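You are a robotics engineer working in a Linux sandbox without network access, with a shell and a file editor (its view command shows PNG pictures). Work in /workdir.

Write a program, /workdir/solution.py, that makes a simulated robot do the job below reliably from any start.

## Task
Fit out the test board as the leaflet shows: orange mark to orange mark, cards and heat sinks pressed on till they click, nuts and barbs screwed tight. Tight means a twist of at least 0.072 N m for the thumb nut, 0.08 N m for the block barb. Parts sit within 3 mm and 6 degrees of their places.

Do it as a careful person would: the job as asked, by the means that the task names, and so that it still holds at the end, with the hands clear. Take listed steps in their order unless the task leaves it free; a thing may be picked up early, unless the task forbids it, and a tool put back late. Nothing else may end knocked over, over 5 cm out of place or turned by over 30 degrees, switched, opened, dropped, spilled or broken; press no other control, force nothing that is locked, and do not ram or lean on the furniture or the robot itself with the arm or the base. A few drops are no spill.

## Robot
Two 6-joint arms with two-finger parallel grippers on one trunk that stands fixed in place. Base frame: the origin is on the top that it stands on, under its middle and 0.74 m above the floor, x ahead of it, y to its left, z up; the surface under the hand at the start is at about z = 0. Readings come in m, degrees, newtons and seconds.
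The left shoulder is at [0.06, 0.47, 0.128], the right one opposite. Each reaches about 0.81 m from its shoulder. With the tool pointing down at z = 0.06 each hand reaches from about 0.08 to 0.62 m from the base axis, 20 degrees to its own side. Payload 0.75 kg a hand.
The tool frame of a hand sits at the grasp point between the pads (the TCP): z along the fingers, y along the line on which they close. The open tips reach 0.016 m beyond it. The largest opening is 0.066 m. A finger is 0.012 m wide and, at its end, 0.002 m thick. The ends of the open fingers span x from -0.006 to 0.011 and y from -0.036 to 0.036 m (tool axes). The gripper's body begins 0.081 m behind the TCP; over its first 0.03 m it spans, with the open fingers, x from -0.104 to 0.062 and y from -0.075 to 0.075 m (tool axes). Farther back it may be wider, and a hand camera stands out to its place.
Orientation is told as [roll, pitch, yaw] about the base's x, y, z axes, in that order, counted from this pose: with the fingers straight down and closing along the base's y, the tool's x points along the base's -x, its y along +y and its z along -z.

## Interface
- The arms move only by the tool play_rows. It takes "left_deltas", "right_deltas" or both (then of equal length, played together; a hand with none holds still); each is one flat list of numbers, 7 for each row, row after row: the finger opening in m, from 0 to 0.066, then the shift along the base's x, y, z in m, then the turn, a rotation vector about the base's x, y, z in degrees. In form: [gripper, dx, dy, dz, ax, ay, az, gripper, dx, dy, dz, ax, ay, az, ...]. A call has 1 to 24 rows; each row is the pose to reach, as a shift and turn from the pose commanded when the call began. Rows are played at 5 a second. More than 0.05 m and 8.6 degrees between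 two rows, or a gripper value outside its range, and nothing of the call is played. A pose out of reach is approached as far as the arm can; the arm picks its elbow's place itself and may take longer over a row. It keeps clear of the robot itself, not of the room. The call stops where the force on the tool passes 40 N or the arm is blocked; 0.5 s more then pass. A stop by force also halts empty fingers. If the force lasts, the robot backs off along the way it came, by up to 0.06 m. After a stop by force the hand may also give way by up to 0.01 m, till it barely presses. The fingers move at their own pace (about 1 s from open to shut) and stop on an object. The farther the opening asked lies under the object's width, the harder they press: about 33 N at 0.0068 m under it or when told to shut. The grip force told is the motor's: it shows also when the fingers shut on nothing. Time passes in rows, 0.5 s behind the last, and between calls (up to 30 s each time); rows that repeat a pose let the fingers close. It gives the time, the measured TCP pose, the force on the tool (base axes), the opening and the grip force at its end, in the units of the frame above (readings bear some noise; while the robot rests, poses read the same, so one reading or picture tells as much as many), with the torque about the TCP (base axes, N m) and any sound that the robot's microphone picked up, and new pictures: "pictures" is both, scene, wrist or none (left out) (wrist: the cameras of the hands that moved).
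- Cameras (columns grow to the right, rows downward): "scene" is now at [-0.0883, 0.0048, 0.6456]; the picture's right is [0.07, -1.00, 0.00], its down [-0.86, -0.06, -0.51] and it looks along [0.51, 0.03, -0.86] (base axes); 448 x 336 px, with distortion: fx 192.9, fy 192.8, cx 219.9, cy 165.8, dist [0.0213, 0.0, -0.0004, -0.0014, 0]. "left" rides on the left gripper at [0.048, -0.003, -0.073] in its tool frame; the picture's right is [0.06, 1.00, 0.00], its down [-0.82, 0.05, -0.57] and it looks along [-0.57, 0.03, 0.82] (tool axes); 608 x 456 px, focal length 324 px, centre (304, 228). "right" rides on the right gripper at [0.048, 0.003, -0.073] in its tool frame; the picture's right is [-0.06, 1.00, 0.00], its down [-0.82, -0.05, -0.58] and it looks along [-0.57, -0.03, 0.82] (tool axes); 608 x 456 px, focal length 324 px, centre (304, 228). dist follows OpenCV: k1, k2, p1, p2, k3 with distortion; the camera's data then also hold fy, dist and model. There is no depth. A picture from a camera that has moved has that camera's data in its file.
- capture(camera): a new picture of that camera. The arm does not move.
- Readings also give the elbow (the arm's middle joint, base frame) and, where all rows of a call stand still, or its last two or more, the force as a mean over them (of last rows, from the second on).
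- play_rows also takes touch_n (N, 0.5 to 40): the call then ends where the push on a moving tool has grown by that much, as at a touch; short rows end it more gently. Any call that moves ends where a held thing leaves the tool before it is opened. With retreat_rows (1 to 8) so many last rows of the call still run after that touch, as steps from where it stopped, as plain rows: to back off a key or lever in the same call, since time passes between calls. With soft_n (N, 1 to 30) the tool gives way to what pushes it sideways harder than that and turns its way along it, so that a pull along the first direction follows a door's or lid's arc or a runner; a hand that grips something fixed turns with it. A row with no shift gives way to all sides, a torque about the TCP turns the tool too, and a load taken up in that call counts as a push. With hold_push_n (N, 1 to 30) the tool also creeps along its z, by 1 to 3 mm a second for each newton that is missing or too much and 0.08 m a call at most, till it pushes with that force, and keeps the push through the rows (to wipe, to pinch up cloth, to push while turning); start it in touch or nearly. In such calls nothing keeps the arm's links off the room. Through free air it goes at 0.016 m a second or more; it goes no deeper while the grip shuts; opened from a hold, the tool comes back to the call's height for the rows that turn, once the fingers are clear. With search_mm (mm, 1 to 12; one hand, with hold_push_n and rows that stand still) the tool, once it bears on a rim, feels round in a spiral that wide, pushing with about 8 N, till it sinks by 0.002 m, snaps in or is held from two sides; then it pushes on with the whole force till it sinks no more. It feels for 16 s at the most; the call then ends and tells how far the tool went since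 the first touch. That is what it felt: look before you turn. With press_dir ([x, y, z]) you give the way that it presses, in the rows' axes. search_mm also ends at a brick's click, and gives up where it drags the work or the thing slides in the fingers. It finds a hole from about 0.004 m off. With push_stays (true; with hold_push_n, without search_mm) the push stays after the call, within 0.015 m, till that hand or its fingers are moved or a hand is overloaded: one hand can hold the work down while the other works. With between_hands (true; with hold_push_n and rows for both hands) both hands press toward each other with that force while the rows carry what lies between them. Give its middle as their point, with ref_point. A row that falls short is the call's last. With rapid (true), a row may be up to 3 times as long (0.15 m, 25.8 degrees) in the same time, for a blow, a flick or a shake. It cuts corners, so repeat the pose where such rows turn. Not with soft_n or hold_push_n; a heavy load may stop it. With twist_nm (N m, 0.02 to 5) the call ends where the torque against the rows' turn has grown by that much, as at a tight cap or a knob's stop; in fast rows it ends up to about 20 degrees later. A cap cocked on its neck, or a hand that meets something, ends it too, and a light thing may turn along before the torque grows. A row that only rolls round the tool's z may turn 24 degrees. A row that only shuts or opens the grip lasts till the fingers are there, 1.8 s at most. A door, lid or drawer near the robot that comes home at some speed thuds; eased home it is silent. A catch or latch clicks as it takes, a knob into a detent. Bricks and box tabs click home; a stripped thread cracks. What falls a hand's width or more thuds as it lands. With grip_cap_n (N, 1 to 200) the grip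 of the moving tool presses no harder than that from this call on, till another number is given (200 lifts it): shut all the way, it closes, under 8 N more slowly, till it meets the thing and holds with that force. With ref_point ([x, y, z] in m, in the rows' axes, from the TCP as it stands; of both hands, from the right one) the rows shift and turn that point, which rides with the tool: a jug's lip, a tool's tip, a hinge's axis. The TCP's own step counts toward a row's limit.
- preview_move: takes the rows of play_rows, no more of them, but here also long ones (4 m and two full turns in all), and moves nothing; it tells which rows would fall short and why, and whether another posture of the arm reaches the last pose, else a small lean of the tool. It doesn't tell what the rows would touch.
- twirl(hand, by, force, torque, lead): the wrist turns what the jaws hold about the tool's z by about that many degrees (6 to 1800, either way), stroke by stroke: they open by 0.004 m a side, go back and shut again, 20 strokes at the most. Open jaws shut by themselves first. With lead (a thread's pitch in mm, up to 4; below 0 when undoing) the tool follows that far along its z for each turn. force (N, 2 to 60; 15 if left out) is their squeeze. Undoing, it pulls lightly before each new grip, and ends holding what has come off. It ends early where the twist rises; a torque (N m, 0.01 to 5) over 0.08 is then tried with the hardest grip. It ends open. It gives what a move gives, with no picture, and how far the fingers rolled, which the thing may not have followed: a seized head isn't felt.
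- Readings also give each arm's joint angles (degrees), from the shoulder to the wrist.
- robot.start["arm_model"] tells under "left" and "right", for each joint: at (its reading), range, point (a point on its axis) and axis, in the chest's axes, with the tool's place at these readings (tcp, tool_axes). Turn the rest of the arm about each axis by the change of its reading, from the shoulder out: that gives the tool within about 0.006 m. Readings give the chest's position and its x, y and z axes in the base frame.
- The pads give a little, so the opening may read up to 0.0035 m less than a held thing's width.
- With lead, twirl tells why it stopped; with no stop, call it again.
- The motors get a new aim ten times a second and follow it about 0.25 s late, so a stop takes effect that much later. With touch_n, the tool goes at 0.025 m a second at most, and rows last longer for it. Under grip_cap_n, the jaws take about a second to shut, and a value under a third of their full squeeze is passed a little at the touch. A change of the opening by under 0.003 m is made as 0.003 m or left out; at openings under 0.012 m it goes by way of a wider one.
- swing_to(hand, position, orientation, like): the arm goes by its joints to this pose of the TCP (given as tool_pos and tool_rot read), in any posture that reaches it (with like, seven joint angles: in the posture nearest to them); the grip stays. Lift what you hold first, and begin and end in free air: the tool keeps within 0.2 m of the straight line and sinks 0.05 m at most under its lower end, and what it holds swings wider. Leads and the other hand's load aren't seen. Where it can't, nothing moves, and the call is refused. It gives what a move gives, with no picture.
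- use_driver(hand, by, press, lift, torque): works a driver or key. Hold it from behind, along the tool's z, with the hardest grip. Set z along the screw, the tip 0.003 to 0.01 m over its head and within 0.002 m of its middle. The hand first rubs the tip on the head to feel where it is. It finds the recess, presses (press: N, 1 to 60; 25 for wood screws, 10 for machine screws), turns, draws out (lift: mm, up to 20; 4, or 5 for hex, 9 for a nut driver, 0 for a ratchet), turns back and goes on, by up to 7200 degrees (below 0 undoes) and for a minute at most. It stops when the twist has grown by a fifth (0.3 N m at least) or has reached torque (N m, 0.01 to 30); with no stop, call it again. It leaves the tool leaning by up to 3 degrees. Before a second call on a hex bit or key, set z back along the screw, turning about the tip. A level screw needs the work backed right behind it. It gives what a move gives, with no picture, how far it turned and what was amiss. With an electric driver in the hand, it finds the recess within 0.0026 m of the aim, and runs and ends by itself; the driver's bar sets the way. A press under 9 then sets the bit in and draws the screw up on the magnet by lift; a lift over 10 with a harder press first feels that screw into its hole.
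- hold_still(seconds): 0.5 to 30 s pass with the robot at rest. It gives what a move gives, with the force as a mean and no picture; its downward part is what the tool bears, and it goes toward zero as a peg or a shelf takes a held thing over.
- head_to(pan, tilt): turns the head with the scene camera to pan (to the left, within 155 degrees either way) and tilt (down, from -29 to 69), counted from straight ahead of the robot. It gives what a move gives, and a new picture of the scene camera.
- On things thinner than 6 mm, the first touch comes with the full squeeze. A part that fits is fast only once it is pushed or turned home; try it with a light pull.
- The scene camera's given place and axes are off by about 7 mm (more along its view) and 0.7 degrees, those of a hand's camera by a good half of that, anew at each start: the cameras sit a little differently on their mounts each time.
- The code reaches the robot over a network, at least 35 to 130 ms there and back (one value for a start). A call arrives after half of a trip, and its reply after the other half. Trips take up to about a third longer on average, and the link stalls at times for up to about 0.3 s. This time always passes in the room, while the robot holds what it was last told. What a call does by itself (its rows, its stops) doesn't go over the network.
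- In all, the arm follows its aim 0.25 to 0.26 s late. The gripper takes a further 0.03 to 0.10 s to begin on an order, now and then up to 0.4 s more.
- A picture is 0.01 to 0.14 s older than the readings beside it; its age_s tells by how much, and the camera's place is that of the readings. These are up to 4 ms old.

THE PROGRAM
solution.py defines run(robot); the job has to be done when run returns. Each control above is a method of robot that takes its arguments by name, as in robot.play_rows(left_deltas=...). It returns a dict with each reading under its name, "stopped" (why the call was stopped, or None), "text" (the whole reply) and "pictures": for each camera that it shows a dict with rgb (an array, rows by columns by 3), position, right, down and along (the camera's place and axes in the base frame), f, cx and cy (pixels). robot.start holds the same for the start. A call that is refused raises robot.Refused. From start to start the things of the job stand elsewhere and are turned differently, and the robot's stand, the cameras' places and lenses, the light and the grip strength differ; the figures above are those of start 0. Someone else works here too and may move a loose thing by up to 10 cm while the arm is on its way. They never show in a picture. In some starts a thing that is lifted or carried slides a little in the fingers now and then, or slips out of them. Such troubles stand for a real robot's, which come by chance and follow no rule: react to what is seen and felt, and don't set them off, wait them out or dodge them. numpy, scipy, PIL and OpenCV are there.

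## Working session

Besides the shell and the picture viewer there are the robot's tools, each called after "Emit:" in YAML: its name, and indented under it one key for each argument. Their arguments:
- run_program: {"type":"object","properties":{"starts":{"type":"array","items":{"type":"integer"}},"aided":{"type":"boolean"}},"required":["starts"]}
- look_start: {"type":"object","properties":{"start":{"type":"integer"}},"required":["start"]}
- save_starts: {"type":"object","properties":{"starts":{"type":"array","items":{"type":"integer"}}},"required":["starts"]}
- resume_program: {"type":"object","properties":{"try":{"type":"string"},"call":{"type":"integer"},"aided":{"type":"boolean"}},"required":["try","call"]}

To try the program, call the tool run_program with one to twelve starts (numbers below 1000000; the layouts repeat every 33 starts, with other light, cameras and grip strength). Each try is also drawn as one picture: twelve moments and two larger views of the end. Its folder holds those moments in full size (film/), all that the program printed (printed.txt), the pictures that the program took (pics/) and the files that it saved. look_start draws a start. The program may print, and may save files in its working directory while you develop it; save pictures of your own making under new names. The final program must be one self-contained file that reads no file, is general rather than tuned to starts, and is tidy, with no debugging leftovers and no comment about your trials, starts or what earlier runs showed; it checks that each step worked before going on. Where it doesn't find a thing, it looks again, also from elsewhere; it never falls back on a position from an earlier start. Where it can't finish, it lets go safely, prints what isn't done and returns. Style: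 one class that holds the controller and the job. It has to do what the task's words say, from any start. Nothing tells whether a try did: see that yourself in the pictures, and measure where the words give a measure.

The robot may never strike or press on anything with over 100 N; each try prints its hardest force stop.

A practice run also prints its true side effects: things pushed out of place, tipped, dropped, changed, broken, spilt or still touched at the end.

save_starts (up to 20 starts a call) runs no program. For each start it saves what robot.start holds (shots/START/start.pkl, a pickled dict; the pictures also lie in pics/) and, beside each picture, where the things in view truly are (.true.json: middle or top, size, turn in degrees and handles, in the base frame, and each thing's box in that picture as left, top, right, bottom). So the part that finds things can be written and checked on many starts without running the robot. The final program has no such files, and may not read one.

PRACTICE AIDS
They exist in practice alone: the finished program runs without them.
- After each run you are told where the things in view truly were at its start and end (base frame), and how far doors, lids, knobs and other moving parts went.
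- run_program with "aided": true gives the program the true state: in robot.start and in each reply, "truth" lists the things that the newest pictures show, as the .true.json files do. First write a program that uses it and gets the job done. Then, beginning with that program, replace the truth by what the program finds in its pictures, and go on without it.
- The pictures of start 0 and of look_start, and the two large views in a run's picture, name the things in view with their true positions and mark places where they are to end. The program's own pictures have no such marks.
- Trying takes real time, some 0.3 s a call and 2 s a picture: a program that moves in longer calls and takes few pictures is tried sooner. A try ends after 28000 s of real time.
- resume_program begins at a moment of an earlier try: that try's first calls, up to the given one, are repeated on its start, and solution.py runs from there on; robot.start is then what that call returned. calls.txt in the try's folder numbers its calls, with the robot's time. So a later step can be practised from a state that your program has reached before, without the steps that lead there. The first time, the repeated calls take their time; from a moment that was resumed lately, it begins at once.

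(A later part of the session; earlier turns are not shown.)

```bash
cd /workdir; cat src/60_robot.py
```

```text
# ------------------------------------------------------------------------------------ the job

STAND_OFF, LIFT, STROKE = 35.0, 40.0, 150 * DEG
PLAY = (5.0, 11.0)  # By how much the fingers open beyond a part's width: where it is tight, and elsewhere.
STOP_COST = 3.0
FLUSH = {'lay': 2.5, 'press': 3.5, 'screw': 2.0}  # How far over its seat a part that is home may seem to stand.


class Setback(Exception):
    """A step did not work out; the text says how."""


class Job:
    """The controller of both arms and the job that they do."""

    def __init__(self, robot):
        self.robot = robot
        self.random = np.random.default_rng(0)
        self.arms = [Record(name=name, shoulder=frame(place), errors=np.zeros(23), doubt=np.diag(ARM_SPREAD ** 2),
                            sightings=[], bias=np.zeros(6), opening=66.0, load=None, stray=np.zeros(6))
                     for name, place in SHOULDERS.items()]
        self.base, self.parts, self.leaflet = np.eye(4), [], None
        self.fixed, self.maps, self.blanks, self.written_off = None, {}, [], {}
        self.missed_at, self.sought, self.mishaps, self.clicked, self.halt = None, None, [], False, None
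        self.read(robot.start)
        for arm in self.arms:
            arm.aim, arm.adrift = arm.q, True

    # -------------------------------------------------------------------------- readings and rows

    def call(self, control, **arguments):
        try:
            reply = getattr(self.robot, control)(**arguments)
        except self.robot.Refused as refusal:
            raise Setback(f'{control} was refused ({refusal})') from None
        self.read(reply)
        self.clicked |= 'snap' in reply['text'] or 'click' in reply['text']
        return reply

    def read(self, reply):
        for arm in self.arms:
            if f'{arm.name}_tool_pos' in reply:
                axes = Rotation.from_euler('xyz', reply[f'{arm.name}_tool_rot'], degrees=True).as_matrix()
                place = 1000 * np.array(reply[f'{arm.name}_tool_pos']) - SHOULDERS[arm.name]
                arm.q = inverse(frame(place, axes) @ DOWN)
                arm.width = 1000 * reply[f'{arm.name}_grip_width']
                arm.squeeze = reply[f'{arm.name}_gripper_force']
                arm.force = np.array(reply[f'{arm.name}_force'])
                arm.torque = np.array(reply[f'{arm.name}_ft_torque'])
                arm.angles = list(reply[f'{arm.name}_joint angles'])

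    def tool(self, arm):
        """Where the tool is, by the arm's model and by what the last picture from near here made of it."""
        return nudged(true_tool(arm, arm.q), arm.stray)

    def play(self, arm, rows, opening=None, touches=False, **options):
        """Plays rows of joint readings to reach. Tells whether the call ran to its end.

        A joint that is to move is led by the dead band of its friction. One that is to stay is aimed at the middle
        of that band, where its motor's jitter does not stir it.
        touches: the tool may be held up short of the last row, and then goes on bearing on what it has met."""
        if arm.adrift:
            self.anchor(arm)
        arm.opening = arm.opening if opening is None else float(np.clip(opening, 0, 66))
        start, anchor, idle, aims = arm.q, arm.q, np.full(6, 2), []
        lead = arm.aim - start - dead_band(start)[0] - arm.bias
        for q in rows:
            middle, half = dead_band(q)
            moving = np.abs(q - anchor) > 0.02 * DEG
            idle = np.where(moving, 0, idle + 1)
            lead = np.where(moving, np.sign(q - anchor) * half, lead * (touches | (idle < 2)))
            anchor = np.where(moving, q, anchor)
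            aims.append(q + middle + arm.bias + lead)
        tools = forward(np.array([arm.aim, *aims]))
        steps, strides = gap(tools[1:], tools[0]), gap(tools[1:], tools[:-1])
        if length(strides[:, :3]).max() > 48 or length(strides[:, 3:]).max() > 8.2 * DEG:
            options['rapid'] = True
        deltas = np.c_[np.full(len(aims), arm.opening / 1000), steps[:, :3] / 1000, steps[:, 3:] / DEG]
        reply = self.call('play_rows', **{f'{arm.name}_deltas': deltas.ravel().tolist()}, pictures='none', **options)
        arm.aim, self.halt = aims[-1], reply['stopped'] or 'out of reach' in reply['text'] and 'a pose is out of reach'
        if self.halt:
            for each in self.arms:
                each.aim, each.adrift = each.q, True
            return False
        if not touches:
            arm.bias += 0.2 * (anchor != start) * np.clip(rows[-1] - arm.q, -0.5 * DEG, 0.5 * DEG)
        return True

    def anchor(self, arm):
        """Commands the arm's present pose outright, so that the rows' origin is known exactly again."""
        aim = arm.q + dead_band(arm.q)[0]
        tool = frame(SHOULDERS[arm.name]) @ forward(aim) @ DOWN
        with contextlib.suppress(Setback):
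            self.call('swing_to', hand=arm.name, position=(tool[:3, 3] / 1000).tolist(), like=arm.angles,
                      orientation=Rotation.from_matrix(tool[:3, :3]).as_euler('xyz', degrees=True).tolist())
            arm.aim, arm.adrift = aim, False

    def follow(self, arm, way, speed=60.0, opening=None, rest=0, **options):
        """Moves along a way of joint readings at up to speed mm a row, easing off at its end.

        The more weight the shoulder bears, the slower it turns, above all when it lifts a large part."""
        way = np.vstack([arm.q, way])
        tools = forward(way)
        steps = gap(tools[1:], tools[:-1])
        strides = np.diff(way, axis=0) / DEG
        heavy = (strides[:, 1] < 0) & (arm.load is not None and arm.load.kind.radius > 50)
        pace = np.maximum(9.5 - (7 + 2.3 * heavy) * np.abs(weight_moments(way[1:])[:, 0]), 0.6)
        cost = np.max([length(steps[:, :3]) / speed, length(steps[:, 3:]) / (min(speed / 3.5, 19) * DEG),
                       np.abs(strides[:, 1]) / pace, np.abs(strides[:, 2]) / 10], 0)
        clock = np.r_[0, np.cumsum(cost + 1e-9)]
        times = np.linspace(0, clock[-1], int(np.ceil(clock[-1] + 0.3)) + 1)[1:]
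        if clock[-1] * speed > 40:
            times = np.r_[times[:-1] * (1 - 0.2 / len(times)), clock[-1] - 0.2 * times[0], clock[-1]]
        rows = np.stack([np.interp(np.r_[times, [clock[-1]] * rest], clock, joint) for joint in way.T], -1)
        return all(self.play(arm, part, opening, **options) for part in np.array_split(rows, -(-len(rows) // 24)))

    def straight_way(self, arm, start, goal):
        step = gap(goal, start)
        count = int(max(length(step[:3]) / 6, length(step[3:]) / (4 * DEG))) + 2
        return joints_for(arm, nudged(start, np.linspace(0, 1, count)[1:, None] * step - arm.stray))

    def arc_way(self, start, goal):
        a, b = to_cylinder(start), to_cylinder(goal)
        count = int(np.max(np.abs(b - a) / (1.5 * DEG, 12, 12, 4 * DEG, 4 * DEG, 6 * DEG))) + 2
        return from_cylinder(np.linspace(a, b, count)[1:])

    def slide(self, arm, *goals, speed=20.0, **options):
        """Takes the tool straight to each of the goals in turn."""
        way = [self.straight_way(arm, start, goal) for start, goal in zip((self.tool(arm), *goals), goals)]
        if not self.follow(arm, np.vstack(way), speed, **options):
            raise Setback(self.halt)

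    def settle(self, arm, goal, point, leeway, tries=5):
        """Brings a point that rides on the tool (a frame in its axes) to where it is with the tool at the goal.

        leeway: how far it may stay off, along and about the three axes. Each try stirs the joints as little as it can."""
        for _ in range(tries):
            place = self.tool(arm) @ point
            miss = gap(goal @ point, place) / leeway
            if length(miss) < 1:
                return
            base = shoulder_frame(arm)
            slopes = np.kron(np.eye(2), base[:3, :3]) @ jacobian(
                arm.q + joint_errors(arm, arm.q), (invert(base) @ place)[:3, 3]) / leeway[:, None]
            choices = slopes * grid(*[(0, 1)] * 6)[1:, None]
            effort = 0.01 * (slopes ** 2).sum(0) + 0.2 / (2 * DEG) ** 2
            steps = np.linalg.solve(choices.transpose(0, 2, 1) @ choices + np.diag(effort), (miss @ choices)[..., None])[..., 0]
            left = ((miss - steps @ slopes.T) ** 2).sum(1) + steps ** 2 @ effort + 0.4 * ((choices * JITTER) ** 2).sum((1, 2))
            step = steps[np.argmin(left)]
            if not self.play(arm, [arm.q + step / max(np.abs(step).max() / (4 * DEG), 1)] * 3):
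                raise Setback(self.halt)

    def set_fingers(self, arm, opening, **options):
        return self.play(arm, [arm.q], opening, True, **options)

    def relax(self, arm):
        """Takes the push off the tool."""
        self.play(arm, [arm.q] * 2)

    # -------------------------------------------------------------------------- room to move

    def furnish(self, floor=0, slack=0):
        """Maps what stands fixed. floor: the height of what may lie unseen; slack: the doubt in the arms' places."""
        self.fixed, self.maps = np.zeros(MAP_SHAPE, np.int16), {}
        for model, T in self.furniture():
            heap(self.fixed, model, T)
        self.fixed = cv2.dilate(np.maximum(self.fixed, 10 * floor), np.ones((2 * slack + 1,) * 2, np.uint8)) + 10 * slack

    def furniture(self):
        return [(BOARD, UPRIGHT), (STORES, UPRIGHT), (ROOM, UPRIGHT), (MAST, self.base),
                *[(ARM_FOOT, arm.shoulder) for arm in self.arms],
                (LEAFLET_ROOM, UPRIGHT) if self.leaflet is None else (LEAFLET, self.leaflet)]

    def resting(self, ignored=None):
        return [(part.kind.model, part.pose) for part in self.parts
                if part is not ignored and all(part is not arm.load for arm in self.arms)]

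    def heights(self, ignored=None):
        """The height maps, one for each margin, of all that stands fixed and of the parts at rest."""
        bodies = self.resting(ignored)
        key = b''.join(T.tobytes() for _, T in bodies)
        if key not in self.maps:
            heights = self.fixed.copy()
            for model, T in bodies:
                heap(heights, model, T)
            self.maps = dict([*self.maps.items()][-1:] + [(key, with_margins(heights))])
        return self.maps[key]

    def other(self, arm):
        return self.arms[arm is self.arms[0]]

    def free_arms(self):
        return [arm for arm in self.arms if arm.load is None]

    def bodies(self, arm, q=None, opening=None):
        upper, fore, tool = true_links(arm, arm.q if q is None else q)
        return hand_bodies(tool, arm.width if opening is None else opening) + [(FORE, fore), (UPPER, upper)]

    def is_free(self, arm, q, level=0, opening=None, ignored=None, alone=False):
        """Whether the arm is in range and clear at each row of q, by the margin of that level at least.

        From level 1 on, what the hand holds counts too. alone: as if the other arm were not there."""
        free, level = within_range(arm, q), np.broadcast_to(level, len(q))
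        free[free] = off_own_body(arm, q[free]) > np.minimum(4 * level[free] - 3, 5)
        points, least = hand_points(arm.width if opening is None else opening)
        if arm.load is not None and arm.load is not ignored:
            held = carry(arm.grip, arm.load.kind.outline)
            points, least = np.vstack([points, held]), np.r_[least, np.full(len(held), -1)]
        maps, count, other = self.heights(ignored), len(points), self.other(arm)
        neighbours = self.bodies(other)
        if other.load is not None and other.load is not ignored:
            neighbours.append((other.load.kind.model, self.tool(other) @ other.grip))
        for rows in np.array_split(np.flatnonzero(free), free.sum() // 600 + 1) if free.any() else ():
            upper, fore, tool = np.float32(true_links(arm, q[rows]))
            wanted = level[rows, None]
            places = np.hstack([carry(T, np.float32(own))
                                for T, own in ((tool, points), (fore, FORE_POINTS), (upper, UPPER_POINTS))])
            levels = np.hstack([np.maximum(wanted, least), np.tile(np.clip(wanted, 2, 3), places.shape[1] - count)])
            hit = 10 * places[..., 2] < maps.take(levels * maps[0].size + cell_of(places))
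            hit[:, :count] &= (wanted > 0) | (least >= 0)
            clear = ~hit.any(1)
            if not alone:
                clear[clear] = ~touching(places[clear], np.take(MARGINS, np.maximum(levels[clear], 2)), neighbours).any(1)
            free[rows] = clear
        return free

    def route(self, arm, goal, tries=120):
        """A clear way of joint readings to the goal, or None. The margins grow with the distance from its ends."""
        ends = np.array([to_cylinder(arm.q), to_cylinder(goal)])
        tools = true_tool(arm, np.array([arm.q, goal]))
        for k in range(tries):
            size = min(k / 40, 1) * self.random.uniform(0.3, 1)
            bends = ends + size * (self.random.normal(size=(2, 6)) * (0.25, 70, 50, 0.2, 0.2, 0.5) + (0, -30, 170, 0, 0, 0))
            bends[:, 3:5] += size * self.random.random() * ((0, np.pi) - ends[:, 3:5])
            bends[:, 1] = np.minimum(bends[:, 1], np.sqrt(np.maximum(600 ** 2 - bends[:, 2] ** 2, 0)))
            stops = [arm.q, *(from_cylinder(bends) if k else []), goal]
            way = np.vstack([self.arc_way(a, b) for a, b in zip(stops, stops[1:])])
            marks = carry(true_tool(arm, way), HAND_MARKS)[:, None] - carry(tools, HAND_MARKS)
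            away = length(marks).mean(-1)
            level = np.minimum(np.digitize(away.min(1), (12, 28, 55, 100)), 4 - 3 * k // tries)
            excused = (away[:, 0] < 8) | ((away[:, 0] < 40) & ~within_range(arm, way) & within_range(arm, way, -3 * DEG))
            if (self.is_free(arm, way, level) | excused).all():
                return way
        return None

    def travel(self, arm, goal, **options):
        """Goes to the joint readings by a clear way; the other arm makes room if it has to."""
        other = self.other(arm)
        if other.load is None and length(true_tool(arm, goal)[:2, 3] - self.tool(other)[:2, 3]) < 380:
            self.park(other)
        way, arm.stray = self.route(arm, goal), np.zeros(6)
        if way is None and other.load is None and self.park(other):
            way = self.route(arm, goal)
        if way is None:
            raise Setback(f'no clear way for the {arm.name} arm')
        if not self.follow(arm, way, 50 if arm.load is None else 36, **options):
            raise Setback(self.halt)

    def parking(self, arm, outward):
        side = 1 if arm.name == 'left' else -1
        return from_cylinder(np.array([side * outward * DEG, 230, 300, 0, np.pi, 0]))

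    def park(self, arm):
        """Takes the arm out of the other's way. Tells whether it moved."""
        places = np.array([self.parking(arm, outward) for outward in (25, 15, 5, -5)])
        if np.abs(places - arm.q).max(1).min() < 5 * DEG and self.is_free(arm, arm.q[None], 3)[0]:
            return False
        for goal in places[self.is_free(arm, places, 3)]:
            way = self.route(arm, goal)
            if way is not None:
                return self.follow(arm, way, 50)
        return False

    # -------------------------------------------------------------------------- pictures and calibration

    def shoot(self, camera):
        picture = self.call('capture', camera=camera)['pictures'][camera]
        pose = facing(picture['along'], picture['down'], 1000 * np.array(picture['position']))
        return Record(rgb=np.ascontiguousarray(picture['rgb'], np.uint8), pose=pose, f=picture['f'],
                      centre=np.array([picture['cx'], picture['cy']]) - 0.5)

    def look(self, arm):
        """A picture of the hand's camera. Where it shows the board, the arm's model learns from it."""
        view = self.shoot(arm.name)
        view.arm, view.width, view.cover = arm, arm.width, self.bodies(self.other(arm))
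        view.q = inverse(frame(-np.array(SHOULDERS[arm.name])) @ view.pose @ invert(MOUNTS[arm.name]))
        view.pose, slope = camera_model(arm, view.q)
        spread = np.sqrt(np.diag(slope @ arm.doubt @ slope.T))
        slack = float(np.clip(np.ceil(3 * (length(spread[:2]) + 250 * length(spread[3:]))), 7, 60))
        pixels, depth = project(view, np.c_[PADS, np.full(len(PADS), BOARD_TOP)])
        seen = ((pixels > 0) & (pixels < view.rgb.shape[1::-1])).all(1) & (depth > 0) & (depth < 380)
        view.fix, guess = None, view.pose
        for _ in range(0 if seen.sum() < 25 else 1 if slack < 12 else 7):
            view.fix = view.fix or locate_by_pads(view, slack)
            view.pose = nudged(guess, slope @ np.linalg.cholesky(arm.doubt) @ self.random.normal(size=23))
        if view.fix:
            arm.sightings.append((view.q, view.fix[0], np.linalg.inv(view.fix[1] + doubt_of(0.15, 0.03))))
            refit_arm(arm)
        self.place_view(view)
        arm.stray = gap(view.tool, true_tool(arm, view.q))
        return view

    def place_view(self, view):
        """Sets where a picture was taken, by the arm's model and by the pads that it shows."""
        view.pose = camera_model(view.arm, view.q)[0]
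        if view.fix:
            own, model = np.linalg.inv(view.fix[1]), np.linalg.inv(doubt_of(0.3, 0.06))
            view.pose = nudged(view.pose, np.linalg.solve(own + model, own @ gap(view.fix[0], view.pose)))
        view.tool = view.pose @ invert(mount_frame(view.arm))
        view.blockers = hand_bodies(view.tool, view.width)[:2] + self.bodies(view.arm, view.q)[3:] + view.cover
        return view

    def set_base(self, base):
        for arm in self.arms:
            shoulder = base @ frame(SHOULDERS[arm.name])
            if arm.sightings:
                arm.errors[10:13] -= gap(shoulder, arm.shoulder)[:3]
            arm.shoulder = shoulder
        self.base = base

    def find_board(self):
        """Sets the world frame roughly, by the green board in the scene camera's picture."""
        for arm in self.arms:
            self.follow(arm, self.arc_way(arm.q, self.parking(arm, 0)), 50)
        for pan in (0, 20, -20):
            self.call('head_to', pan=pan, tilt=58)
            view = self.shoot('scene')
            top = from_above(view, view.rgb, (50, -350), (110, 190), 4, BOARD_TOP)
            green = cv2.morphologyEx(is_green(top).astype(np.uint8), cv2.MORPH_OPEN, np.ones((2, 2)))
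            green = cv2.morphologyEx(green, cv2.MORPH_CLOSE, np.ones((7, 7)))
            share = cv2.blur(green.astype(np.float32), (61, 57), borderType=cv2.BORDER_CONSTANT)
            if share.max() > 0.35:
                middle = np.argwhere(share > 0.97 * share.max()).mean(0) * 4 + (50, -350)
                return self.set_base(frame((32 - middle[0], -middle[1], 0)))
        raise Setback('the board is not in sight')

    def camera_at(self, arm, spots, slant, distances, count, row=110):
        """Joint readings of random views that show the spots above the fingers, from up to that slant."""
        draw = self.random.uniform
        sight = unit(np.c_[draw(-slant, slant, (count, 2)), -np.ones(count)])
        eyes = facing(sight, about(Z, draw(-np.pi, np.pi, count))[:, :3, 1], spots - draw(*distances, (count, 1)) * sight)
        mount = mount_frame(arm)
        return joints_for(arm, eyes @ invert(facing(mount[:3, :3] @ (0, row - 228, 324), Y, mount[:3, 3])))

    def reaches(self, arm, q):
        """Takes the open hand there. Tells whether a way led there."""
        try:
            self.travel(arm, q, rest=2)
        except Setback:
            return False
        if arm.width < 64:
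            self.set_fingers(arm, 66)
        return True

    def visit(self, arm, q):
        return self.look(arm) if self.reaches(arm, q) else None

    def calibrate(self, arm):
        """Looks at the board from the places that tell most about the arm's errors. Gives the pictures."""
        spots = np.c_[self.random.uniform((-30, -80), (80, 80), (2500, 2)), np.full(2500, BOARD_TOP)]
        q = self.camera_at(arm, spots, 0.9, (215, 310), 2500, 120)
        q = q[within_range(arm, q, 4 * DEG) & self.is_free(arm, q, 2)][:150]
        slopes = np.array([camera_model(arm, row)[1] for row in q]) / np.r_[[0.3] * 3, [0.06 * DEG] * 3][:, None]
        views = []
        while len(arm.sightings) < 8:
            if len(views) > 20 or not len(q):
                raise Setback(f'the {arm.name} camera cannot make out the board')
            gain = np.linalg.slogdet(np.eye(6) + slopes @ arm.doubt @ slopes.transpose(0, 2, 1))[1]
            best = np.argmax(gain - 0.5 * np.abs(q - arm.q).max(1))
            views.append(self.visit(arm, q[best]))
            q, slopes = np.delete(q, best, 0), np.delete(slopes, best, 0)
        self.set_base(frame(arm.errors[10:13] * (1, 1, 0)) @ self.base)
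        self.park(arm)
        self.find_fingers(arm)
        return [view for view in views if view]

    def find_fingers(self, arm):
        """Learns where the camera sits on the hand, from the fingers' outlines at three openings."""
        mount, sights = mount_frame(arm), []
        for opening in (20, 42, 66):
            self.follow(arm, [arm.q], opening=opening, rest=3)
            view = self.shoot(arm.name)
            view.pose = mount
            sights += [(build(placed(frame(side * arm.width / 2 * Y), FINGER_LINES[side].pieces)), view, ())
                       for side in (-1, 1)]
        fits = [fit_edges(sights, frame(dz * Z), doubt_of((0.6, 0.6, 3), (0.2, 0.2, 1)), UPRIGHT, (6, 3, 2))
                for dz in (-4, 0, 4)]
        tool, doubt, share = max(fits, key=lambda fit: fit[2])
        lever = np.eye(6)
        lever[:3, 3:] = np.cross(np.eye(3), mount[:3, 3]).T
        if share > 0.25:
            weight = np.linalg.inv(lever @ (doubt + doubt_of(0.25, 0.25)) @ lever.T)
            arm.sightings.append((None, invert(tool) @ mount, weight))
            refit_arm(arm)

    def shown(self, view, spots, heights):
        """Which spots on the table a picture shows from near enough and past all that stands in the way."""
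        rays = view.pose[:3, 3] - spots
        seen = (length(rays) < 430) & (rays[:, 2] > 0.62 * length(rays)) & (project(view, spots)[1] > 0)
        pixels = np.clip(project(view, spots)[0], 0, np.array(view.open.shape[::-1]) - 1).astype(int)
        seen &= view.open[pixels[:, 1], pixels[:, 0]]
        line = spots[seen] + rays[seen] * np.array([0.03, 0.06, 0.12, 0.2, 0.35, 0.6])[:, None, None]
        seen[seen] = (line[..., 2] > height_at(heights, line)).all(0)
        return seen

    def survey(self, views, region, times):
        """Adds pictures till all of the region has been seen that many times, as far as the arms get to see it."""
        heights, spots = self.ground(), grid(*[np.arange(low, high, 22) for low, high in region.T])
        spots = np.c_[spots, height_at(heights, spots) + 6]
        spots = spots[spots[:, 2] < 36]

        def tally(view):
            view.open = ~outline_mask(view, view.blockers, 10)
            view.open[:10] = view.open[380:] = view.open[:, :10] = view.open[:, -10:] = False
            return self.shown(view, spots, heights)

        counts = sum(map(tally, views), np.zeros(len(spots)))
        for arm in sorted(self.free_arms(), key=lambda arm: not views or views[-1].arm is not arm):
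            q = self.camera_at(arm, self.random.choice(spots, 2500), 0.45, (270, 330), 2500, 100)
            q = q[within_range(arm, q, 2 * DEG) & self.is_free(arm, q, 3, 66, alone=True)][:300]
            mount = mount_frame(arm)
            blank = Record(rgb=np.zeros((456, 608)), f=324.0, centre=np.array([304, 228]), pose=mount,
                           blockers=hand_bodies(UPRIGHT, 66)[:2])
            tally(blank)
            sights = np.array([self.shown(Record(**{**vars(blank), 'pose': pose}), spots, heights)
                               for pose in true_tool(arm, q) @ mount]).reshape(len(q), len(spots))
            own = length(spots - arm.shoulder[:3, 3]) < length(spots - self.other(arm).shoulder[:3, 3]) + 60
            while len(q):
                gains = sights @ (np.maximum(times - counts, 0) ** 2 * own) / times
                best = np.argmax(gains * (1 - 0.08 * np.abs(q - arm.q).max(1)))
                if gains[best] < 0.006 * len(spots) + 1:
                    break
                view, sights[best] = self.visit(arm, q[best]), False
                if view:
                    views.append(view)
                    counts += tally(view)
```

```bash
cd /workdir; sed -n 60,208p src/24_parts.py; sed -n 170,251p src/40_search.py
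```

```text
    return kind(name, pieces, grasps, [seat], [UPRIGHT, ON_SIDE, UPSIDE_DOWN], 'press', 7, 1.7)


def processor():
    pieces = [box(45, 37.5, (0, 1.1), 'green'), box(38.5, 32.2, (0.5, 4.1), 'grey'),
              mark([(-18.5, 15.4, 4.1), (-5.8, 15.4, 4.1), (-18.5, 2.7, 4.1)], Z, 'orange')]
    grasps = [grasp for across, width in ((Y, 32.2), (X, 38.5)) for lean, depth in ((0, 2.1), (11, 1.4), (22, 0.5))
              for grasp in jaws((0, 0, 4.1), across, width, depth, (lean,), fits=lean, cost=lean / 10)]
    return kind('processor', pieces, grasps, [(0, 0, 17.8)], [UPRIGHT, UPSIDE_DOWN], 'lay', 2, folds=1, squeeze=20,
                rounds=2, leans=turn(14 * DEG * np.array([X, -X, Y, -Y])))


def water_block():
    pieces = [rounded_box(52.2, 70.4, (5, 20), 3, 'grey'), box(52, 70, (0, 5.1), 'orange'),
              patch(42, 8, 20.9, colour='blue')]
    for y in (-22, 22):
        pieces += ring(20.7, 11.4, (19, 27.6), (0, y))[:2]
    for x, y in STUDS:
        pieces += ring(14, 5.1, (4.9, 7.5), (x, y), 'grey')
        pieces += placed(about(Z, np.arctan2(y, x)), [box((20, 54), 9.2, (4.9, 7.5), 'grey')])
    grasps = jaws((0, 0, 13), X, 52.2, 7, (0, 15, 30), fits=30) + jaws((0, 0, 10), X, 52.2, 4, (180,), cost=1)
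    return kind('water block', pieces, grasps, [(0, 0, 21.9)], [UPRIGHT, UPSIDE_DOWN], 'lay', 26.8)


def round_grasps(width, height, level, depth, fits):
    """Along the axis, centred for twirling; aslant for standing the part up; crosswise or by its ends for carrying it."""
    by_ends = [grasp for x in (-1, 1) for grasp in jaws((0, 0, height / 2), Z, height, 3.5, (0, 25), x * X, -1, 2)]
    return by_ends + spun(jaws((0, 0, level), Y, width, depth, (0,), off=0)
                          + jaws((0, 0, level), Y, width, 3.5, (20, 90, 180), fits=fits, cost=0.5)
                          + jaws((0, 0, level), Y, width, min(width / 2 - 4.7, 3.5), (*LEANS[:-1], 135), cost=0.5))


def spring():
    pieces = [*ring(12, 5, (16.8, 18), colour='grey')[:2], *ring(12, 5, (0, 1.2), colour='grey')[::2],
              drum(10.3, (0.5, 17.5), colour='grey')]
    return kind('mounting spring', pieces, round_grasps(12, 18, 9, 5, 20), [(x, y, 29.4) for x, y in STUDS],
                [UPRIGHT, ON_SIDE], 'lay', 24.2, folds=0)


def thumb_nut():
    pieces = [*ring(17.6, 4.8, (5, 16), colour='grey')[:2], *ring(11.6, 4.8, (0, 5.1), colour='grey')[::2]]
    return kind('thumb nut', pieces, round_grasps(17.6, 16, 10.5, 7.5, 0), [(x, y, 46.7) for x, y in STUDS],
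                [UPRIGHT, ON_SIDE, UPSIDE_DOWN], 'screw', 7, 4.1, folds=0, pitch=0.7, torque=0.072)


def barb():
    pieces = [drum(12.4, (0, 5.5), colour='gold'), drum(19.6, (4.7, 15.9), colour='gold'),
              drum(11.5, (15, 20.8), colour='gold'), mark(circle(9.1, 29), Z), mark(circle(9.5, 0), -Z),
              *[solid(np.vstack([circle(13.3, low), circle(10.9, high)]), 'gold') for low, high in ((19.8, 24.2), (24, 29))]]
    return kind('block barb', pieces, round_grasps(19.6, 29, 10.2, 3.5, 0), [(0, y, 45.6) for y in (22, -22)],
                [UPRIGHT, ON_SIDE], 'screw', 3.9, 3.9, folds=0, rounds=0, pitch=1.3, torque=0.08)


def memory_stick():
    pieces = [box((-46, 63), 6.6, (7, 36), 'grey'), box((-63, -46.1), 6.8, (7, 36), 'orange'),
              box(133.4, 1.3, (0, 31), 'dark'), *[patch((x - 0.8, x + 0.8), 6.6, 36) for x in np.linspace(-36, 53, 10)]]
    grasps = [grasp for x in (0, -20, 20) for grasp in jaws((x, 0, 28), Y, 6.8, 7, (0, 15, 30), fits=30, cost=abs(x) / 15)]
    grasps += [grasp for x in (-52, 52) for grasp in jaws((x, 0, 27), Y, 6.8, 6, (0, 25, 50, 90), fits=-1, cost=0.5)]
    grasps += [grasp for x in (-40, 0, 40) for y in (-1, 1) for grasp in jaws((x, 0, 18), Z, 36, 2, (0,), y * Y, -1, 1)]
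    return kind('memory stick', pieces, grasps, [(0, y, 16.8) for y in MEMORY_ROWS],
                [about(X, np.pi / 2), about(X, -np.pi / 2)], 'press', 13, 4.2, folds=1,
                homes=[(-8, y, 22) for y in RACK_ROWS])


def graphics_card():
    face = frame((0, 0, 39.3), np.array([Y, -Z, -X]).T)
    fans = [mark(circle(size, 15.7, (y, 0)), Z, colour) for y in (-34, 34) for size, colour in ((42, 'dark'), (14, None))]
    pieces = [box(1.6, 150, (13.9, 64), 'dark'), box(1.6, 85, (7.9, 14.4), 'dark'), box(1.6, 85, (0, 8), 'gold'),
              *placed(face, [rounded_box(141.6, 49.2, (0.7, 15.7), 2, 'red'), *fans])]
    grasps = [grasp for y in (0, -20, 20)
              for grasp in jaws((-7.45, y, 54), X, 16.5, 9, (0, 15, 30), fits=30, cost=abs(y) / 15)]
    grasps += [grasp for y in (-55, 55) for grasp in jaws((-7.45, y, 50), X, 16.5, 9, (0, 45, 90), fits=-1, cost=1)]
    grasps += [grasp for y in (-1, 1) for x in (-1, 1) for aslant in (-0.15, 0, 0.3, 0.6)
               for grasp in jaws((-7.45, 56 * y, 39), Z, 50, 5, (0,), unit((x, -aslant * y, 0)), -1, 1 + abs(aslant))]
    return kind('graphics card', pieces, grasps, [(134, 10, 16)], [ON_OTHER_SIDE, ON_SIDE], 'press', 13.7, 3, folds=1,
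                homes=[(125, 260, 36)], leans=about(Y, np.radians([-60, -30, 0, 30, 60, -120, 120])))


# In the leaflet's order.
KINDS = [processor(), heat_sink('long heat sink', 22, 70, 13, 7, 'grey', (92, 45, 16.5)),
         heat_sink('square heat sink', 32, 32, 15, 9, 'gold', (92, -48, 16.5)),
         heat_sink('narrow heat sink', 14, 48, 20, 4, 'blue', (-68, 0, 16.5)),
         water_block(), spring(), thumb_nut(), barb(), memory_stick(), graphics_card()]
SPRING, BARB = KINDS[5], KINDS[7]
COILS = build([drum(10, (-8, 8), colour='grey', seen=False), *[drum(10.6, (z, z + 1.2)) for z in np.arange(-6.6, 6, 2.4)]], 1)
SMALL_KINDS = [kind for kind in KINDS if not kind.folds]
LARGE_KINDS = [KINDS[k] for k in (9, 4, 8, 3, 2, 1, 0)]


def between_fingers(kind, tools, rim):
    """From where to where the part extends along the closing line, within the fingers' outline grown by the rim."""
    points = np.float32(np.vstack([kind.model.edges[:, :3], kind.model.skin[::2, :3]]))
    extents = []
    for some in np.array_split(np.float32(invert(tools)), len(tools) // 200 + 1):
        x, y, z = np.moveaxis(carry(some, points), -1, 0)
        inside = (z < TIP + rim) & (np.abs(x - PAD_MIDDLE) < 5 + rim + 0.24 * (TIP - z))
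        extents.append(np.c_[np.where(inside, y, 99).min(1), np.where(inside, y, -99).max(1)])
    return np.vstack(extents).T


def stray_grasps(kind, random, count):
    """Listed grasps, shifted and turned at random on the faces that they close on, and set askew to them.

    Gives the listed ones' numbers, the tool's frames when shut and before that, and the skews."""
    numbers, pads = random.integers(len(kind.grasps), size=count), frame((PAD_MIDDLE, 0, TIP - 4))
    shifts, skews = random.normal(size=(2, count, 3)) * (1, 0, 1) * random.random((2, count, 1))
    shut = kind.tool[numbers] @ pads @ frame(shifts * (2 + 0.2 * kind.radius)) @ about(Y, random.uniform(0, 7, count))
    return numbers, shut @ invert(pads), shut @ turn(skews * 24 * DEG) @ invert(pads), length(skews) * 24 * DEG


def rivals_of(kind):
    """The kinds that may be taken for this one from afar."""
    return [kind] if kind.folds else SMALL_KINDS


def at_home(kind, poses):
    """At which of the poses the part stands in a groove of its rack."""
    return (length(poses[:, None, :3, 3] - kind.homes[:, :3, 3]) < 6).any(1) & (poses[:, 2, 2] > 0.985)


def proud_of(kind, pose, seat):
    """How far a part stands over its seat: a round one at its middle, any other at its highest corner."""
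    rises = (carry(pose, kind.model.corners) - carry(seat, kind.model.corners))[:, 2]
    return rises.max() if kind.folds else rises.mean()


def on_table(kind, poses):
    return raised(poses, -carry(poses, kind.model.corners)[..., 2:].min(-2))


def right_way_up(kind, poses):
    """A spring is alike at both ends, so it is never noted as upside down."""
    return np.where((poses[..., 2:3, 2:3] < -0.5) & (kind is SPRING), poses @ UPSIDE_DOWN, poses)


def spins_of(kind):
    """The turns about its z axis that leave a part as it was."""
    count = kind.folds or 24
    return about(Z, np.arange(count) * 2 * np.pi / count)


def levelled(kind, pose):
    """The pose, with a round part's y axis level; and that set straight on its nearest rest."""
    if not kind.folds:
        pose = facing(pose[:3, 2], np.cross(Z, pose[:3, 2]) + 0.3 * Y * (abs(pose[2, 2]) > 0.98), pose[:3, 3])
        pose = pose @ about(Z, np.pi * (pose[2, 0] > 0.5))
    ups = np.vstack([kind.rests[:, 2, :3], -kind.rests[:, 2, :3], Z]) @ pose[:3, :3].T
    up = ups[np.argmax(ups[:, 2])]
    return pose, nudged(pose, np.r_[0, 0, 0, unit(np.cross(up, Z)) * np.arccos(min(up[2], 1))])
    """Improves each of the poses by random steps of falling size. Gives the poses and their scores, best first."""
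    for k in range(rounds):
        steps = random.normal(size=(len(poses), 60, 6)) * spread * 0.72 ** k * random.uniform(0.2, 1, (len(poses), 60, 1))
        steps[:, 0] = 0
        trials = nudged(poses[:, None], steps)
        values = score(trials.reshape(-1, 4, 4), int(k >= rounds // 2)).reshape(len(poses), -1)
        poses = trials[np.arange(len(poses)), values.argmax(1)]
    order = np.argsort(-values.max(1))
    return poses[order], values.max(1)[order]


def volume_of(views, name, region, levels):
    """The mean of one of the pictures' maps, from 0 to 1, in the cells of the region at each of the levels."""
    shape = tuple((np.ptp(region, axis=0) // CELL).astype(int))
    cells, sums = region[0] + CELL * grid(*map(range, shape)), np.zeros((len(levels), *shape, 2), np.float32)
    for view in views:
        rays = np.c_[cells, np.zeros(len(cells))] - view.pose[:3, 3]
        near = ((length(rays) < 480) & (rays @ view.pose[:3, 2] > 60)).reshape(*shape, 1)
        image = np.dstack([getattr(view, name), np.full_like(view.colours, 255)]) * (view.colours < EXPLAINED)[..., None]
        for level, height in zip(sums, levels[levels < view.pose[2, 3] - 20]):
            level += near * from_above(view, image, region[0], shape, CELL, height)
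    return sums[..., 0] / (sums[..., 1] + 100)


def knots_in(views, region):
    """The places where edges of all directions meet, as on a small part, and how strongly; strongest first."""
    knots = cv2.GaussianBlur(volume_of(views, 'knotty', region, np.array([10, 16, 26])).max(0), (0, 0), 1.3)
    cells = np.argwhere((knots == cv2.dilate(knots, np.ones((7, 7)))) & (knots > 0.25))
    order = np.argsort(-knots[tuple(cells.T)])
    return region[0] + CELL * cells[order], knots[tuple(cells[order].T)]


def orientations(kind):
    """The ways in which a part may lie, each as a list of its turns about the vertical."""
    for rest in [*kind.rests, *kind.leans]:
        folds = kind.folds if abs(rest[2, 2]) > 0.9 else 1
        turns = (round(2 * np.pi * kind.radius / 6) + 8) // folds if folds else 1
        yield about(Z, np.arange(turns) * 2 * np.pi / turns / max(folds, 1)) @ rest


def dropped(kind, poses, ground, tips=False):
    """The poses, raised or lowered till the part rests on the ground. tips: it also tips over till it lies lowest."""
    poses, points = poses.copy(), np.float32(kind.outline[::len(kind.outline) // 100 + 1])
    ground = cv2.erode(ground, np.ones((5, 5), np.uint8))
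    for part in np.array_split(poses, len(poses) // 2000 + 1):
        places = carry(np.float32(part), points)
        under = height_at(ground, places)
        lifts, rows = np.float32(under - places[..., 2]), np.flatnonzero(tips & (np.ptp(under, axis=1) > 2))
        levers = np.float32(places[rows, :, :2] - part[rows, None, :2, 3]).transpose(0, 2, 1)
        for size in (0.16, 0.08, 0.08, 0.04, 0.02) * bool(len(rows)):
            slopes = np.float32(size * grid((0, -1, 1), (0, -1, 1)))
            trials = lifts[rows, None] - slopes @ levers
            best = trials.max(2).argmin(1)
            lifts[rows] = trials[np.arange(len(rows)), best]
            part[rows] = nudged(part[rows], slopes[best] @ [(0, 0, 0, 0, -1, 0), (0, 0, 0, 1, 0, 0)])
        part[:, 2, 3] += lifts.max(1)
    return poses


def poses_around(kind, place, reach):
    steps = grid(*[np.arange(-20, 21, 2)] * 2, [0])
    spots = frame(np.r_[place, 0] + steps[length(steps) < reach])
    return (spots[:, None] @ np.vstack(list(orientations(kind)))).reshape(-1, 4, 4)


def poses_on_edges(kind, views, region, most=20000):
    """The poses in the region at which the part's upper edges lie best on edges in the pictures."""
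    reach, found = int(kind.radius / CELL) + 2, []
    volume = volume_of(views, 'edgy', region + CELL * reach * np.array([[-1], [1]]), LEVELS)
    rows, columns = np.array(volume.shape[1:]) - 2 * reach
    cells = np.c_[region[0] + CELL * grid(range(rows), range(columns)), np.zeros(rows * columns)]
    for turns in orientations(kind):
        points = aspects_of(kind.model)[0][aspect_of(turns[0, 2, :3]), :3, ::2].T
        for T in turns:
            places = carry(T, points) - carry(T, kind.model.corners)[:, 2].min() * Z
            steps = np.c_[np.clip(places[:, 2] // 8, 0, len(LEVELS) - 1), places[:, :2] / CELL + reach + 0.5]
            share = sum(volume[k, i:i + rows, j:j + columns] for k, i, j in steps.astype(int)).ravel() / len(steps)
            best = np.flatnonzero(share > 0.45)
            best = best[np.argsort(-share[best])[:4 * most // len(turns)]]
            found.append((frame(cells[best]) @ T, share[best]))
    poses, shares = (np.concatenate(column) for column in zip(*found))
    return poses[np.argsort(-shares)[:most]]
```

```bash
cd /workdir; for d in runs/030_* runs/031_*; do echo "## $d"; awk '/===== memory/{p=1} p' $d/out.txt | grep -E "=====|take |verified|Setback|snap|click|hand over|lodged|GAVE" | sed -E 's/ +/ /g' | cut -c1-130 | awk '{ if ($0 ~ /play_rows/) print "   CLICK"; else print}' | uniq | tr '\n' ';' | sed -E 's/memory stick/M/g; s/graphics card/G/g; s/ at \[[^;]*;/;/g; s/=====/\n==/g; s/lean [0-9]+ //g; s/fits //g; s/verified \[([^|]*)\|[^]]*\]/ver[\1]/g' | cut -c1-520; echo; done | head -c 22000
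```

```text
## runs/030_start75

== M t 2090.5; take M left 0 w 6.8 True;1358 lodged 5.16 ;1377 ver[0.5 -1.2 5.0 ] 0.69 proud 5.55 M;   CLICK;1398 ver[-0.3 0.4 -1.0 ] 0.40 proud 0.33 M;
== M t 2179.3; take M left 0 w 6.8 True;1426 lodged 5.12 ;   CLICK;1444 ver[0.4 -0.2 -0.1 ] 0.69 proud 0.26 M;
== M t 2241.2; take M left 1 w 6.8 True; hand over from left; take M right 58 w 36 False; hand over from right; take M left 51 w 6.8 False; hand over from left; take M right 7 w 6.8 True;1529 lodged 5.25 ;   CLICK;1549 ver[0.3 -0.3 -0.3 ] 0.62 proud -0.05 M;
== M t 2393.6; take M left 0 w 6.8 True; hand over from left; take M right 58 w 36 False; hand over from right; take M left 51 w 6.8 False; hand over from left; take M right 7 w 6.8 True;1638 lodged 5.77 ;   CLICK;1657 ver[0.4 0.1 -0.1 ] 0.68 proud 0.12 M;
== G t 2545.5; take G left 6 w 16.5 True;   CLICK;1686 lodged 1.38 ;1697 ver[0.5 0.8 5.0 ] 0.51 proud 5.90 G;1725 ver[0.1 0.2 0.8 ] 0.46 proud 1.35 G;

## runs/030_start76

== M t 2100.9; take M left 1 w 6.8 True;1280 lodged 5.72 ;   CLICK;1298 ver[0.4 -0.3 -0.4 ] 0.61 proud -0.13 M;
== M t 2166.2; take M left 0 w 6.8 True;1323 lodged 4.26 ;   CLICK;1341 ver[0.5 -0.5 0.2 ] 0.76 proud 0.58 M;
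== M t 2226.8; take M left 0 w 6.8 True;1366 lodged 4.74 ;   CLICK;1382 ver[0.5 0.9 0.3 ] 0.70 proud 0.86 M;
== M t 2281.5; take M left 0 w 6.8 True;1408 lodged 4.60 ;   CLICK;1424 ver[0.0 0.7 0.4 ] 0.64 proud 2.66 M;
== G t 2339.9; take G left 66 w 50 False; hand over from left; take G right 8 w 16.5 True;1474 lodged 2.16 ;   CLICK;1488 ver[0.3 -0.2 1.2 ] 0.50 proud 1.62 G;

## runs/031_start69

== M t 2588.4; take M left 0 w 6.8 True;1390 lodged 4.80 ;   CLICK;1408 ver[0.5 -0.5 -0.2 ] 0.70 proud 0.16 M;
== M t 2665.1; take M left 1 w 6.8 True;1436 lodged 4.45 ;   CLICK;1456 ver[0.3 0.2 -0.5 ] 0.61 proud -0.21 M;
== M t 2737.8; take M left 0 w 6.8 True;1484 lodged 5.02 ;   CLICK;1501 ver[0.1 1.0 0.9 ] 0.70 proud 3.90 M;1530 ver[-0.0 0.5 -0.1 ] 0.67 proud 1.70 M;
== M t 2851.1; take M left 1 w 6.8 True;1558 lodged 7.84 ;   CLICK;1575 ver[0.0 1.0 -0.5 ] 0.64 proud 0.84 M;
== G t 2923.4; take G left 65 w 50 False; hand over from left; take G right 5 w 16.5 True;1624 lodged 2.22 ;   CLICK;1636 ver[0.2 -0.5 3.8 ] 0.54 proud 5.09 G;1663 ver[0.7 -0.1 3.7 ] 0.58 proud 5.02 G;1688 ver[-0.2 0.0 2.3 ] 0.46 proud 2.82 G;

## runs/031_start83

== M t 1790.7; take M left 0 w 6.8 True;1128 lodged 4.98 ;   CLICK;1145 ver[0.6 0.0 0.8 ] 0.68 proud 0.84 M;
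== M t 1855.5; take M left 1 w 6.8 True;1173 lodged 5.31 ;   CLICK;1192 ver[0.2 -0.1 -0.4 ] 0.60 proud 0.34 M;
== M t 1918.9; take M left 1 w 6.8 True;1221 lodged 7.68 ;   CLICK;1239 ver[0.3 -0.3 -0.1 ] 0.71 proud 0.58 M;
== M t 1981.6; take M left 7 w 6.8 True;1270 lodged 7.12 ;   CLICK;1287 ver[0.5 0.0 0.5 ] 0.59 proud 1.07 M;
== G t 2047.7; take G left 65 w 50 False; hand over from left; take G right 8 w 16.5 True;1331 lodged 2.14 ;   CLICK;1344 ver[0.5 0.1 3.0 ] 0.41 proud 3.72 G;1372 ver[0.6 -0.2 0.4 ] 0.62 proud 0.66 G;

## runs/031_start84

== M t 2304.0; take M left 0 w 6.8 True;1277 lodged 5.34 ;   CLICK;1295 ver[0.5 1.1 0.3 ] 0.67 proud 0.87 M;
== M t 2375.3; take M left 0 w 6.8 True;1323 lodged 5.67 ;1340 lodged 13.23 ;1355 lodged 4.51 ;1369 lodged 5.48 ;1383 lodged 3.96 ;   CLICK;1400 ver[0.4 0.7 -0.0 ] 0.72 proud 0.07 M;
== M t 2524.9; take M left 0 w 6.8 True;1426 lodged 4.82 ;   CLICK;1442 ver[0.7 -0.2 0.4 ] 0.64 proud 0.87 M;
== M t 2591.9; take M left 1 w 6.8 True;1472 lodged 4.84 ;   CLICK;1488 ver[0.3 -0.3 -0.3 ] 0.67 proud 0.02 M;
== G t 2664.3; take G left 0 w 16.5 True;   CLICK;1514 lodged 0.84 ;1525 ver[0.2 -0.2 1.4 ] 0.52 proud 1.74 G;

## runs/031_start86

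== M t 2264.7; take M left 0 w 6.8 True;1368 lodged 5.49 ;   CLICK;1384 ver[0.3 -0.2 0.3 ] 0.63 proud 1.59 M;
== M t 2325.5; take M left 0 w 6.8 True;1409 lodged 4.65 ;   CLICK;1425 ver[0.7 0.8 1.3 ] 0.65 proud 2.28 M;
== M t 2385.7; take M left 1 w 6.8 True;1450 lodged 8.55 ;1460 lodged 8.31 ;1473 lodged 5.40 ;   CLICK;1491 ver[0.1 0.4 0.2 ] 0.67 proud 0.86 M;
== M t 2471.8; take M left 7 w 6.8 True;1520 lodged 6.05 ;   CLICK;1540 ver[0.4 -0.0 0.0 ] 0.62 proud 0.50 M;
== G t 2535.9; take G left 65 w 50 False; hand over from left; take G right 8 w 16.5 True;1584 lodged 2.33 ;   CLICK;1598 ver[0.4 -0.3 0.6 ] 0.54 proud 0.75 G;

## runs/031_start87

== M t 2087.2; take M left 0 w 6.8 True;1203 lodged 5.05 ;   CLICK;1221 ver[0.1 -0.0 -0.5 ] 0.65 proud 0.36 M;
== M t 2157.2; take M left 0 w 6.8 True;1249 lodged 4.58 ;   CLICK;1267 ver[0.3 -0.1 -0.1 ] 0.70 proud -0.02 M;
== M t 2224.3; take M left 1 w 6.8 True;1297 lodged 9.26 ;1311 lodged 8.24 ;1326 lodged 6.04 ;   CLICK;1343 ver[0.3 -0.3 -0.1 ] 0.70 proud 0.52 M;
== M t 2334.1; take M left 7 w 6.8 True; hand over from left; take M right 64 w 36 False; hand over from right; take M left 7 w 6.8 True;1409 lodged 6.44 ;1427 ver[2.0 -0.5 3.1 ] 0.57 proud 3.45 M;Setback: no clear way for the left arm.; take M right 0 w 6.8 True;1458 lodged 6.03 ;   CLICK;1475 ver[0.0 -1.6 1.2 ] 0.71 proud 1.45 M;
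== G t 2553.8; take G left 6 w 16.5 True;1504 lodged 1.10 ;1518 lodged 5.34 ;   CLICK;1532 ver[0.6 -0.2 0.9 ] 0.52 proud 1.39 G;

## runs/031_start88

== M t 2232.7; take M left 0 w 6.8 True;1244 lodged 5.60 ;   CLICK;1261 ver[0.6 -0.6 1.3 ] 0.72 proud 2.25 M;
== M t 2301.7; take M left 0 w 6.8 True;1288 lodged 5.57 ;   CLICK;1307 ver[0.4 -0.0 0.1 ] 0.72 proud 0.41 M;
== M t 2367.7; take M left 0 w 6.8 True;1335 lodged 6.79 ;   CLICK;1354 ver[0.5 0.3 0.3 ] 0.67 proud 0.94 M;
== M t 2438.4; take M left 1 w 6.8 True;1383 lodged 6.04 ;   CLICK;1401 ver[0.2 -0.9 -0.5 ] 0.66 proud 0.14 M;
== G t 2509.7; take G left 65 w 50 False; hand over from left; take G right 8 w 16.5 True;1449 lodged 2.44 ;   CLICK;1462 ver[0.6 -0.5 5.4 ] 0.57 proud 6.87 G;Setback: no clear way for the right arm.; take G left 0 w 16.5 True;1496 lodged 1.11 ;1507 lodged -0.11 ;1526 ver[1.8 0.9 6.1 ] 0.25 proud 8.58 G;1540 ver[1.5 -1.5 -1.2 ] 0.23 proud 0.86 G;1556 ver[0.0 0.3 3.9 ] 0.22 proud 4.80 G;1570 ver[0.6 0.1 2.1 ] 0.24 proud 4.03 G;Setback: the G is not home.;Setback: the G is not where it was.; take G right IMPROVISED s

## runs/031_start90

== M t 2223.8; take M left 1 w 6.8 True;1300 lodged 5.64 ;   CLICK;1317 ver[0.2 -0.3 -0.3 ] 0.70 proud -0.08 M;
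== M t 2293.0; take M left 0 w 6.8 True;1344 lodged 4.63 ;   CLICK;1363 ver[0.6 1.6 1.0 ] 0.70 proud 1.63 M;
== M t 2363.2; take M left 0 w 6.8 True;1390 lodged 5.73 ;   CLICK;1406 ver[0.5 0.1 0.7 ] 0.73 proud 1.31 M;
== M t 2428.2; take M left 1 w 6.8 True;1436 lodged 6.06 ;   CLICK;1451 ver[0.1 -0.4 0.5 ] 0.64 proud 0.75 M;
== G t 2498.1;Setback: no grasp gets the G fitted.; take G left IMPROVISED skew 36 span 42 w 50.0 False;Setback: the G has slipped out.;Setback: the G is not where it was.; take G left IMPROVISED skew 36 span 38 w 50.0 False;Setback: the G has slipped out.; hand over from left;Setback: stopped in row 10 (left hand): the held thing left the tool; the commanded pose is now the measured one.; hand over from left; take G right 18 w 16.5 True;Setback: the fingers missed the G.; hand over from left;Setback: no clear way 

## runs/031_start92

== M t 2197.1; take M left 0 w 6.8 True;1380 lodged 4.51 ;   CLICK;1398 ver[0.2 0.0 -0.1 ] 0.69 proud 0.69 M;
== M t 2266.3; take M left 0 w 6.8 True;1429 lodged 9.88 ;1447 lodged 3.74 ;   CLICK;1467 ver[0.2 0.7 -0.3 ] 0.70 proud 0.17 M;
== M t 2363.0; take M left 0 w 6.8 True;1497 lodged 5.06 ;1511 lodged 3.68 ;   CLICK;1532 ver[0.1 0.1 1.2 ] 0.67 proud 2.35 M;
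== M t 2447.4; take M left 1 w 6.8 True;Setback: stopped in row 6 (left hand): the held thing left the tool; the commanded pose is now the measured one.; take M left 3 w 6.8 True;1579 lodged 4.47 ;   CLICK;1596 ver[0.2 -0.4 -0.5 ] 0.64 proud -0.05 M;
== G t 2533.5; take G left 0 w 16.5 True;   CLICK;1624 lodged 1.59 ;1635 ver[0.0 0.1 1.7 ] 0.50 proud 2.34 G;

## runs/031_start93

== M t 2267.6; take M left 0 w 6.8 True;1481 lodged 5.50 ;   CLICK;1500 ver[-0.1 0.4 0.0 ] 0.67 proud 1.52 M;
== M t 2330.8; take M left 0 w 6.8 True;1531 lodged 5.35 ;   CLICK;1548 ver[0.0 0.1 0.5 ] 0.67 proud 2.72 M;
== M t 2392.5; take M left 1 w 6.8 True; hand over from left; take M right 56 w 36 False;Setback: stopped in row 6 (right hand): the held thing left the tool; the commanded pose is now the measured one.;Setback: the M is not where it was.; take M left IMPROVISED skew 18 span 38 w 36.0 False; hand over from left; take M right 0 w 6.8 True;1675 lodged 5.42 ;1696 ver[1.7 -0.8 3.2 ] 0.64 proud 5.07 M;1726 ver[0.4 -0.5 9.3 ] 0.35 proud 9.71 M;1742 ver[1.9 -0.2 6.8 ] 0.24 proud 9.41 M;1758 ver[-0.2 -1.2 3.6 ] 0.30 proud 
== M t 2990.5;Setback: the M is not where it was.; take M right IMPROVISED skew 15 span 40 w 36.0 False;Setback: the fingers do not get around the M.;Setback: the M is not where it was.; def add(s,kind): s.t_add=s.t; print('
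==',kind.name,'t',s.t); s.mark(); return super().add(kind);

## runs/031_start94

== M t 1850.7; take M left 0 w 6.8 True;1190 lodged 5.18 ;   CLICK;1207 ver[0.5 0.6 0.2 ] 0.68 proud 1.00 M;
== M t 1908.5;Setback: the M is not where it was.; take M left 0 w 6.8 True;1252 lodged 4.58 ;   CLICK;1269 ver[0.1 0.8 0.1 ] 0.71 proud 1.81 M;
== M t 1991.5; take M left 35 w 6.8 False; hand over from left; take M right 29 w 6.8 True;1318 lodged 5.73 ;1338 ver[0.7 -0.2 1.8 ] 0.68 proud 4.29 M;   CLICK;1353 ver[0.1 0.1 0.8 ] 0.63 proud 3.55 M;1380 ver[0.9 -1.2 -0.9 ] 0.48 proud -0.62 M;
== M t 2134.4; take M left 1 w 6.8 True; hand over from left; take M right 57 w 36 False; hand over from right; take M left 51 w 6.8 False; hand over from left; take M right 7 w 6.8 True; hand over from right; take M left 66 w 36 False; hand over from left; take M right 1 w 6.8 True;1520 lodged 5.71 ;   CLICK;1538 ver[0.4 -0.7 0.7 ] 0.63 proud 1.21 M;
== G t 2362.3; take G left 64 w 50 False; hand over from left; take G right 1 w 16.5 True;   CLICK;1590 lodged 0.73 ;1601 ver[2.2 0.3 -2.0 ] 0.54 proud -1.89 G;

## runs/031_start96

== M t 1823.6; take M left 0 w 6.8 True;1192 lodged 5.56 ;   CLICK;1210 ver[-0.0 -0.6 -0.1 ] 0.69 proud 1.64 M;
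== M t 1884.2; take M left 0 w 6.8 True;1239 lodged 5.67 ;   CLICK;1256 ver[0.6 0.4 0.3 ] 0.68 proud 0.85 M;
== M t 1941.5; take M left 37 w 6.8 False; hand over from left; take M right 5 w 6.8 True;1303 lodged 5.33 ;   CLICK;1320 ver[0.2 -0.5 -0.0 ] 0.68 proud 0.02 M;
== M t 2031.9; take M left 50 w 6.8 False; hand over from left; take M right 6 w 6.8 True;1369 lodged 5.34 ;1383 lodged 4.67 ;1396 lodged 1.47 ;1414 ver[0.1 -1.5 2.9 ] 0.44 proud 3.37 M;1429 ver[-0.1 1.2 7.3 ] 0.17 proud 15.92 M;1433 ver[-0.1 0.7 1.7 ] 0.38 proud 4.83 M;1448 ver[1.4 -0.1 1.3 ] 0.38 proud 3.75 M;1467 ver[-1.2 0.7 6.2 ] 0.39 proud 8.88 M;Setback: the M is not home.;Setback: the M is not where it was.; take G left IMPROVISED skew 9 span 52 w 50.0 False;Setback: no grasp gets the M fitted.;Setback: the
== G t 2791.8; take G left 64 w 50 False; hand over from left; take G right 1 w 16.5 True;   CLICK;1847 lodged 1.22 ;1858 ver[-0.2 -0.1 2.8 ] 0.54 proud 3.18 G;

## runs/031_start97
```

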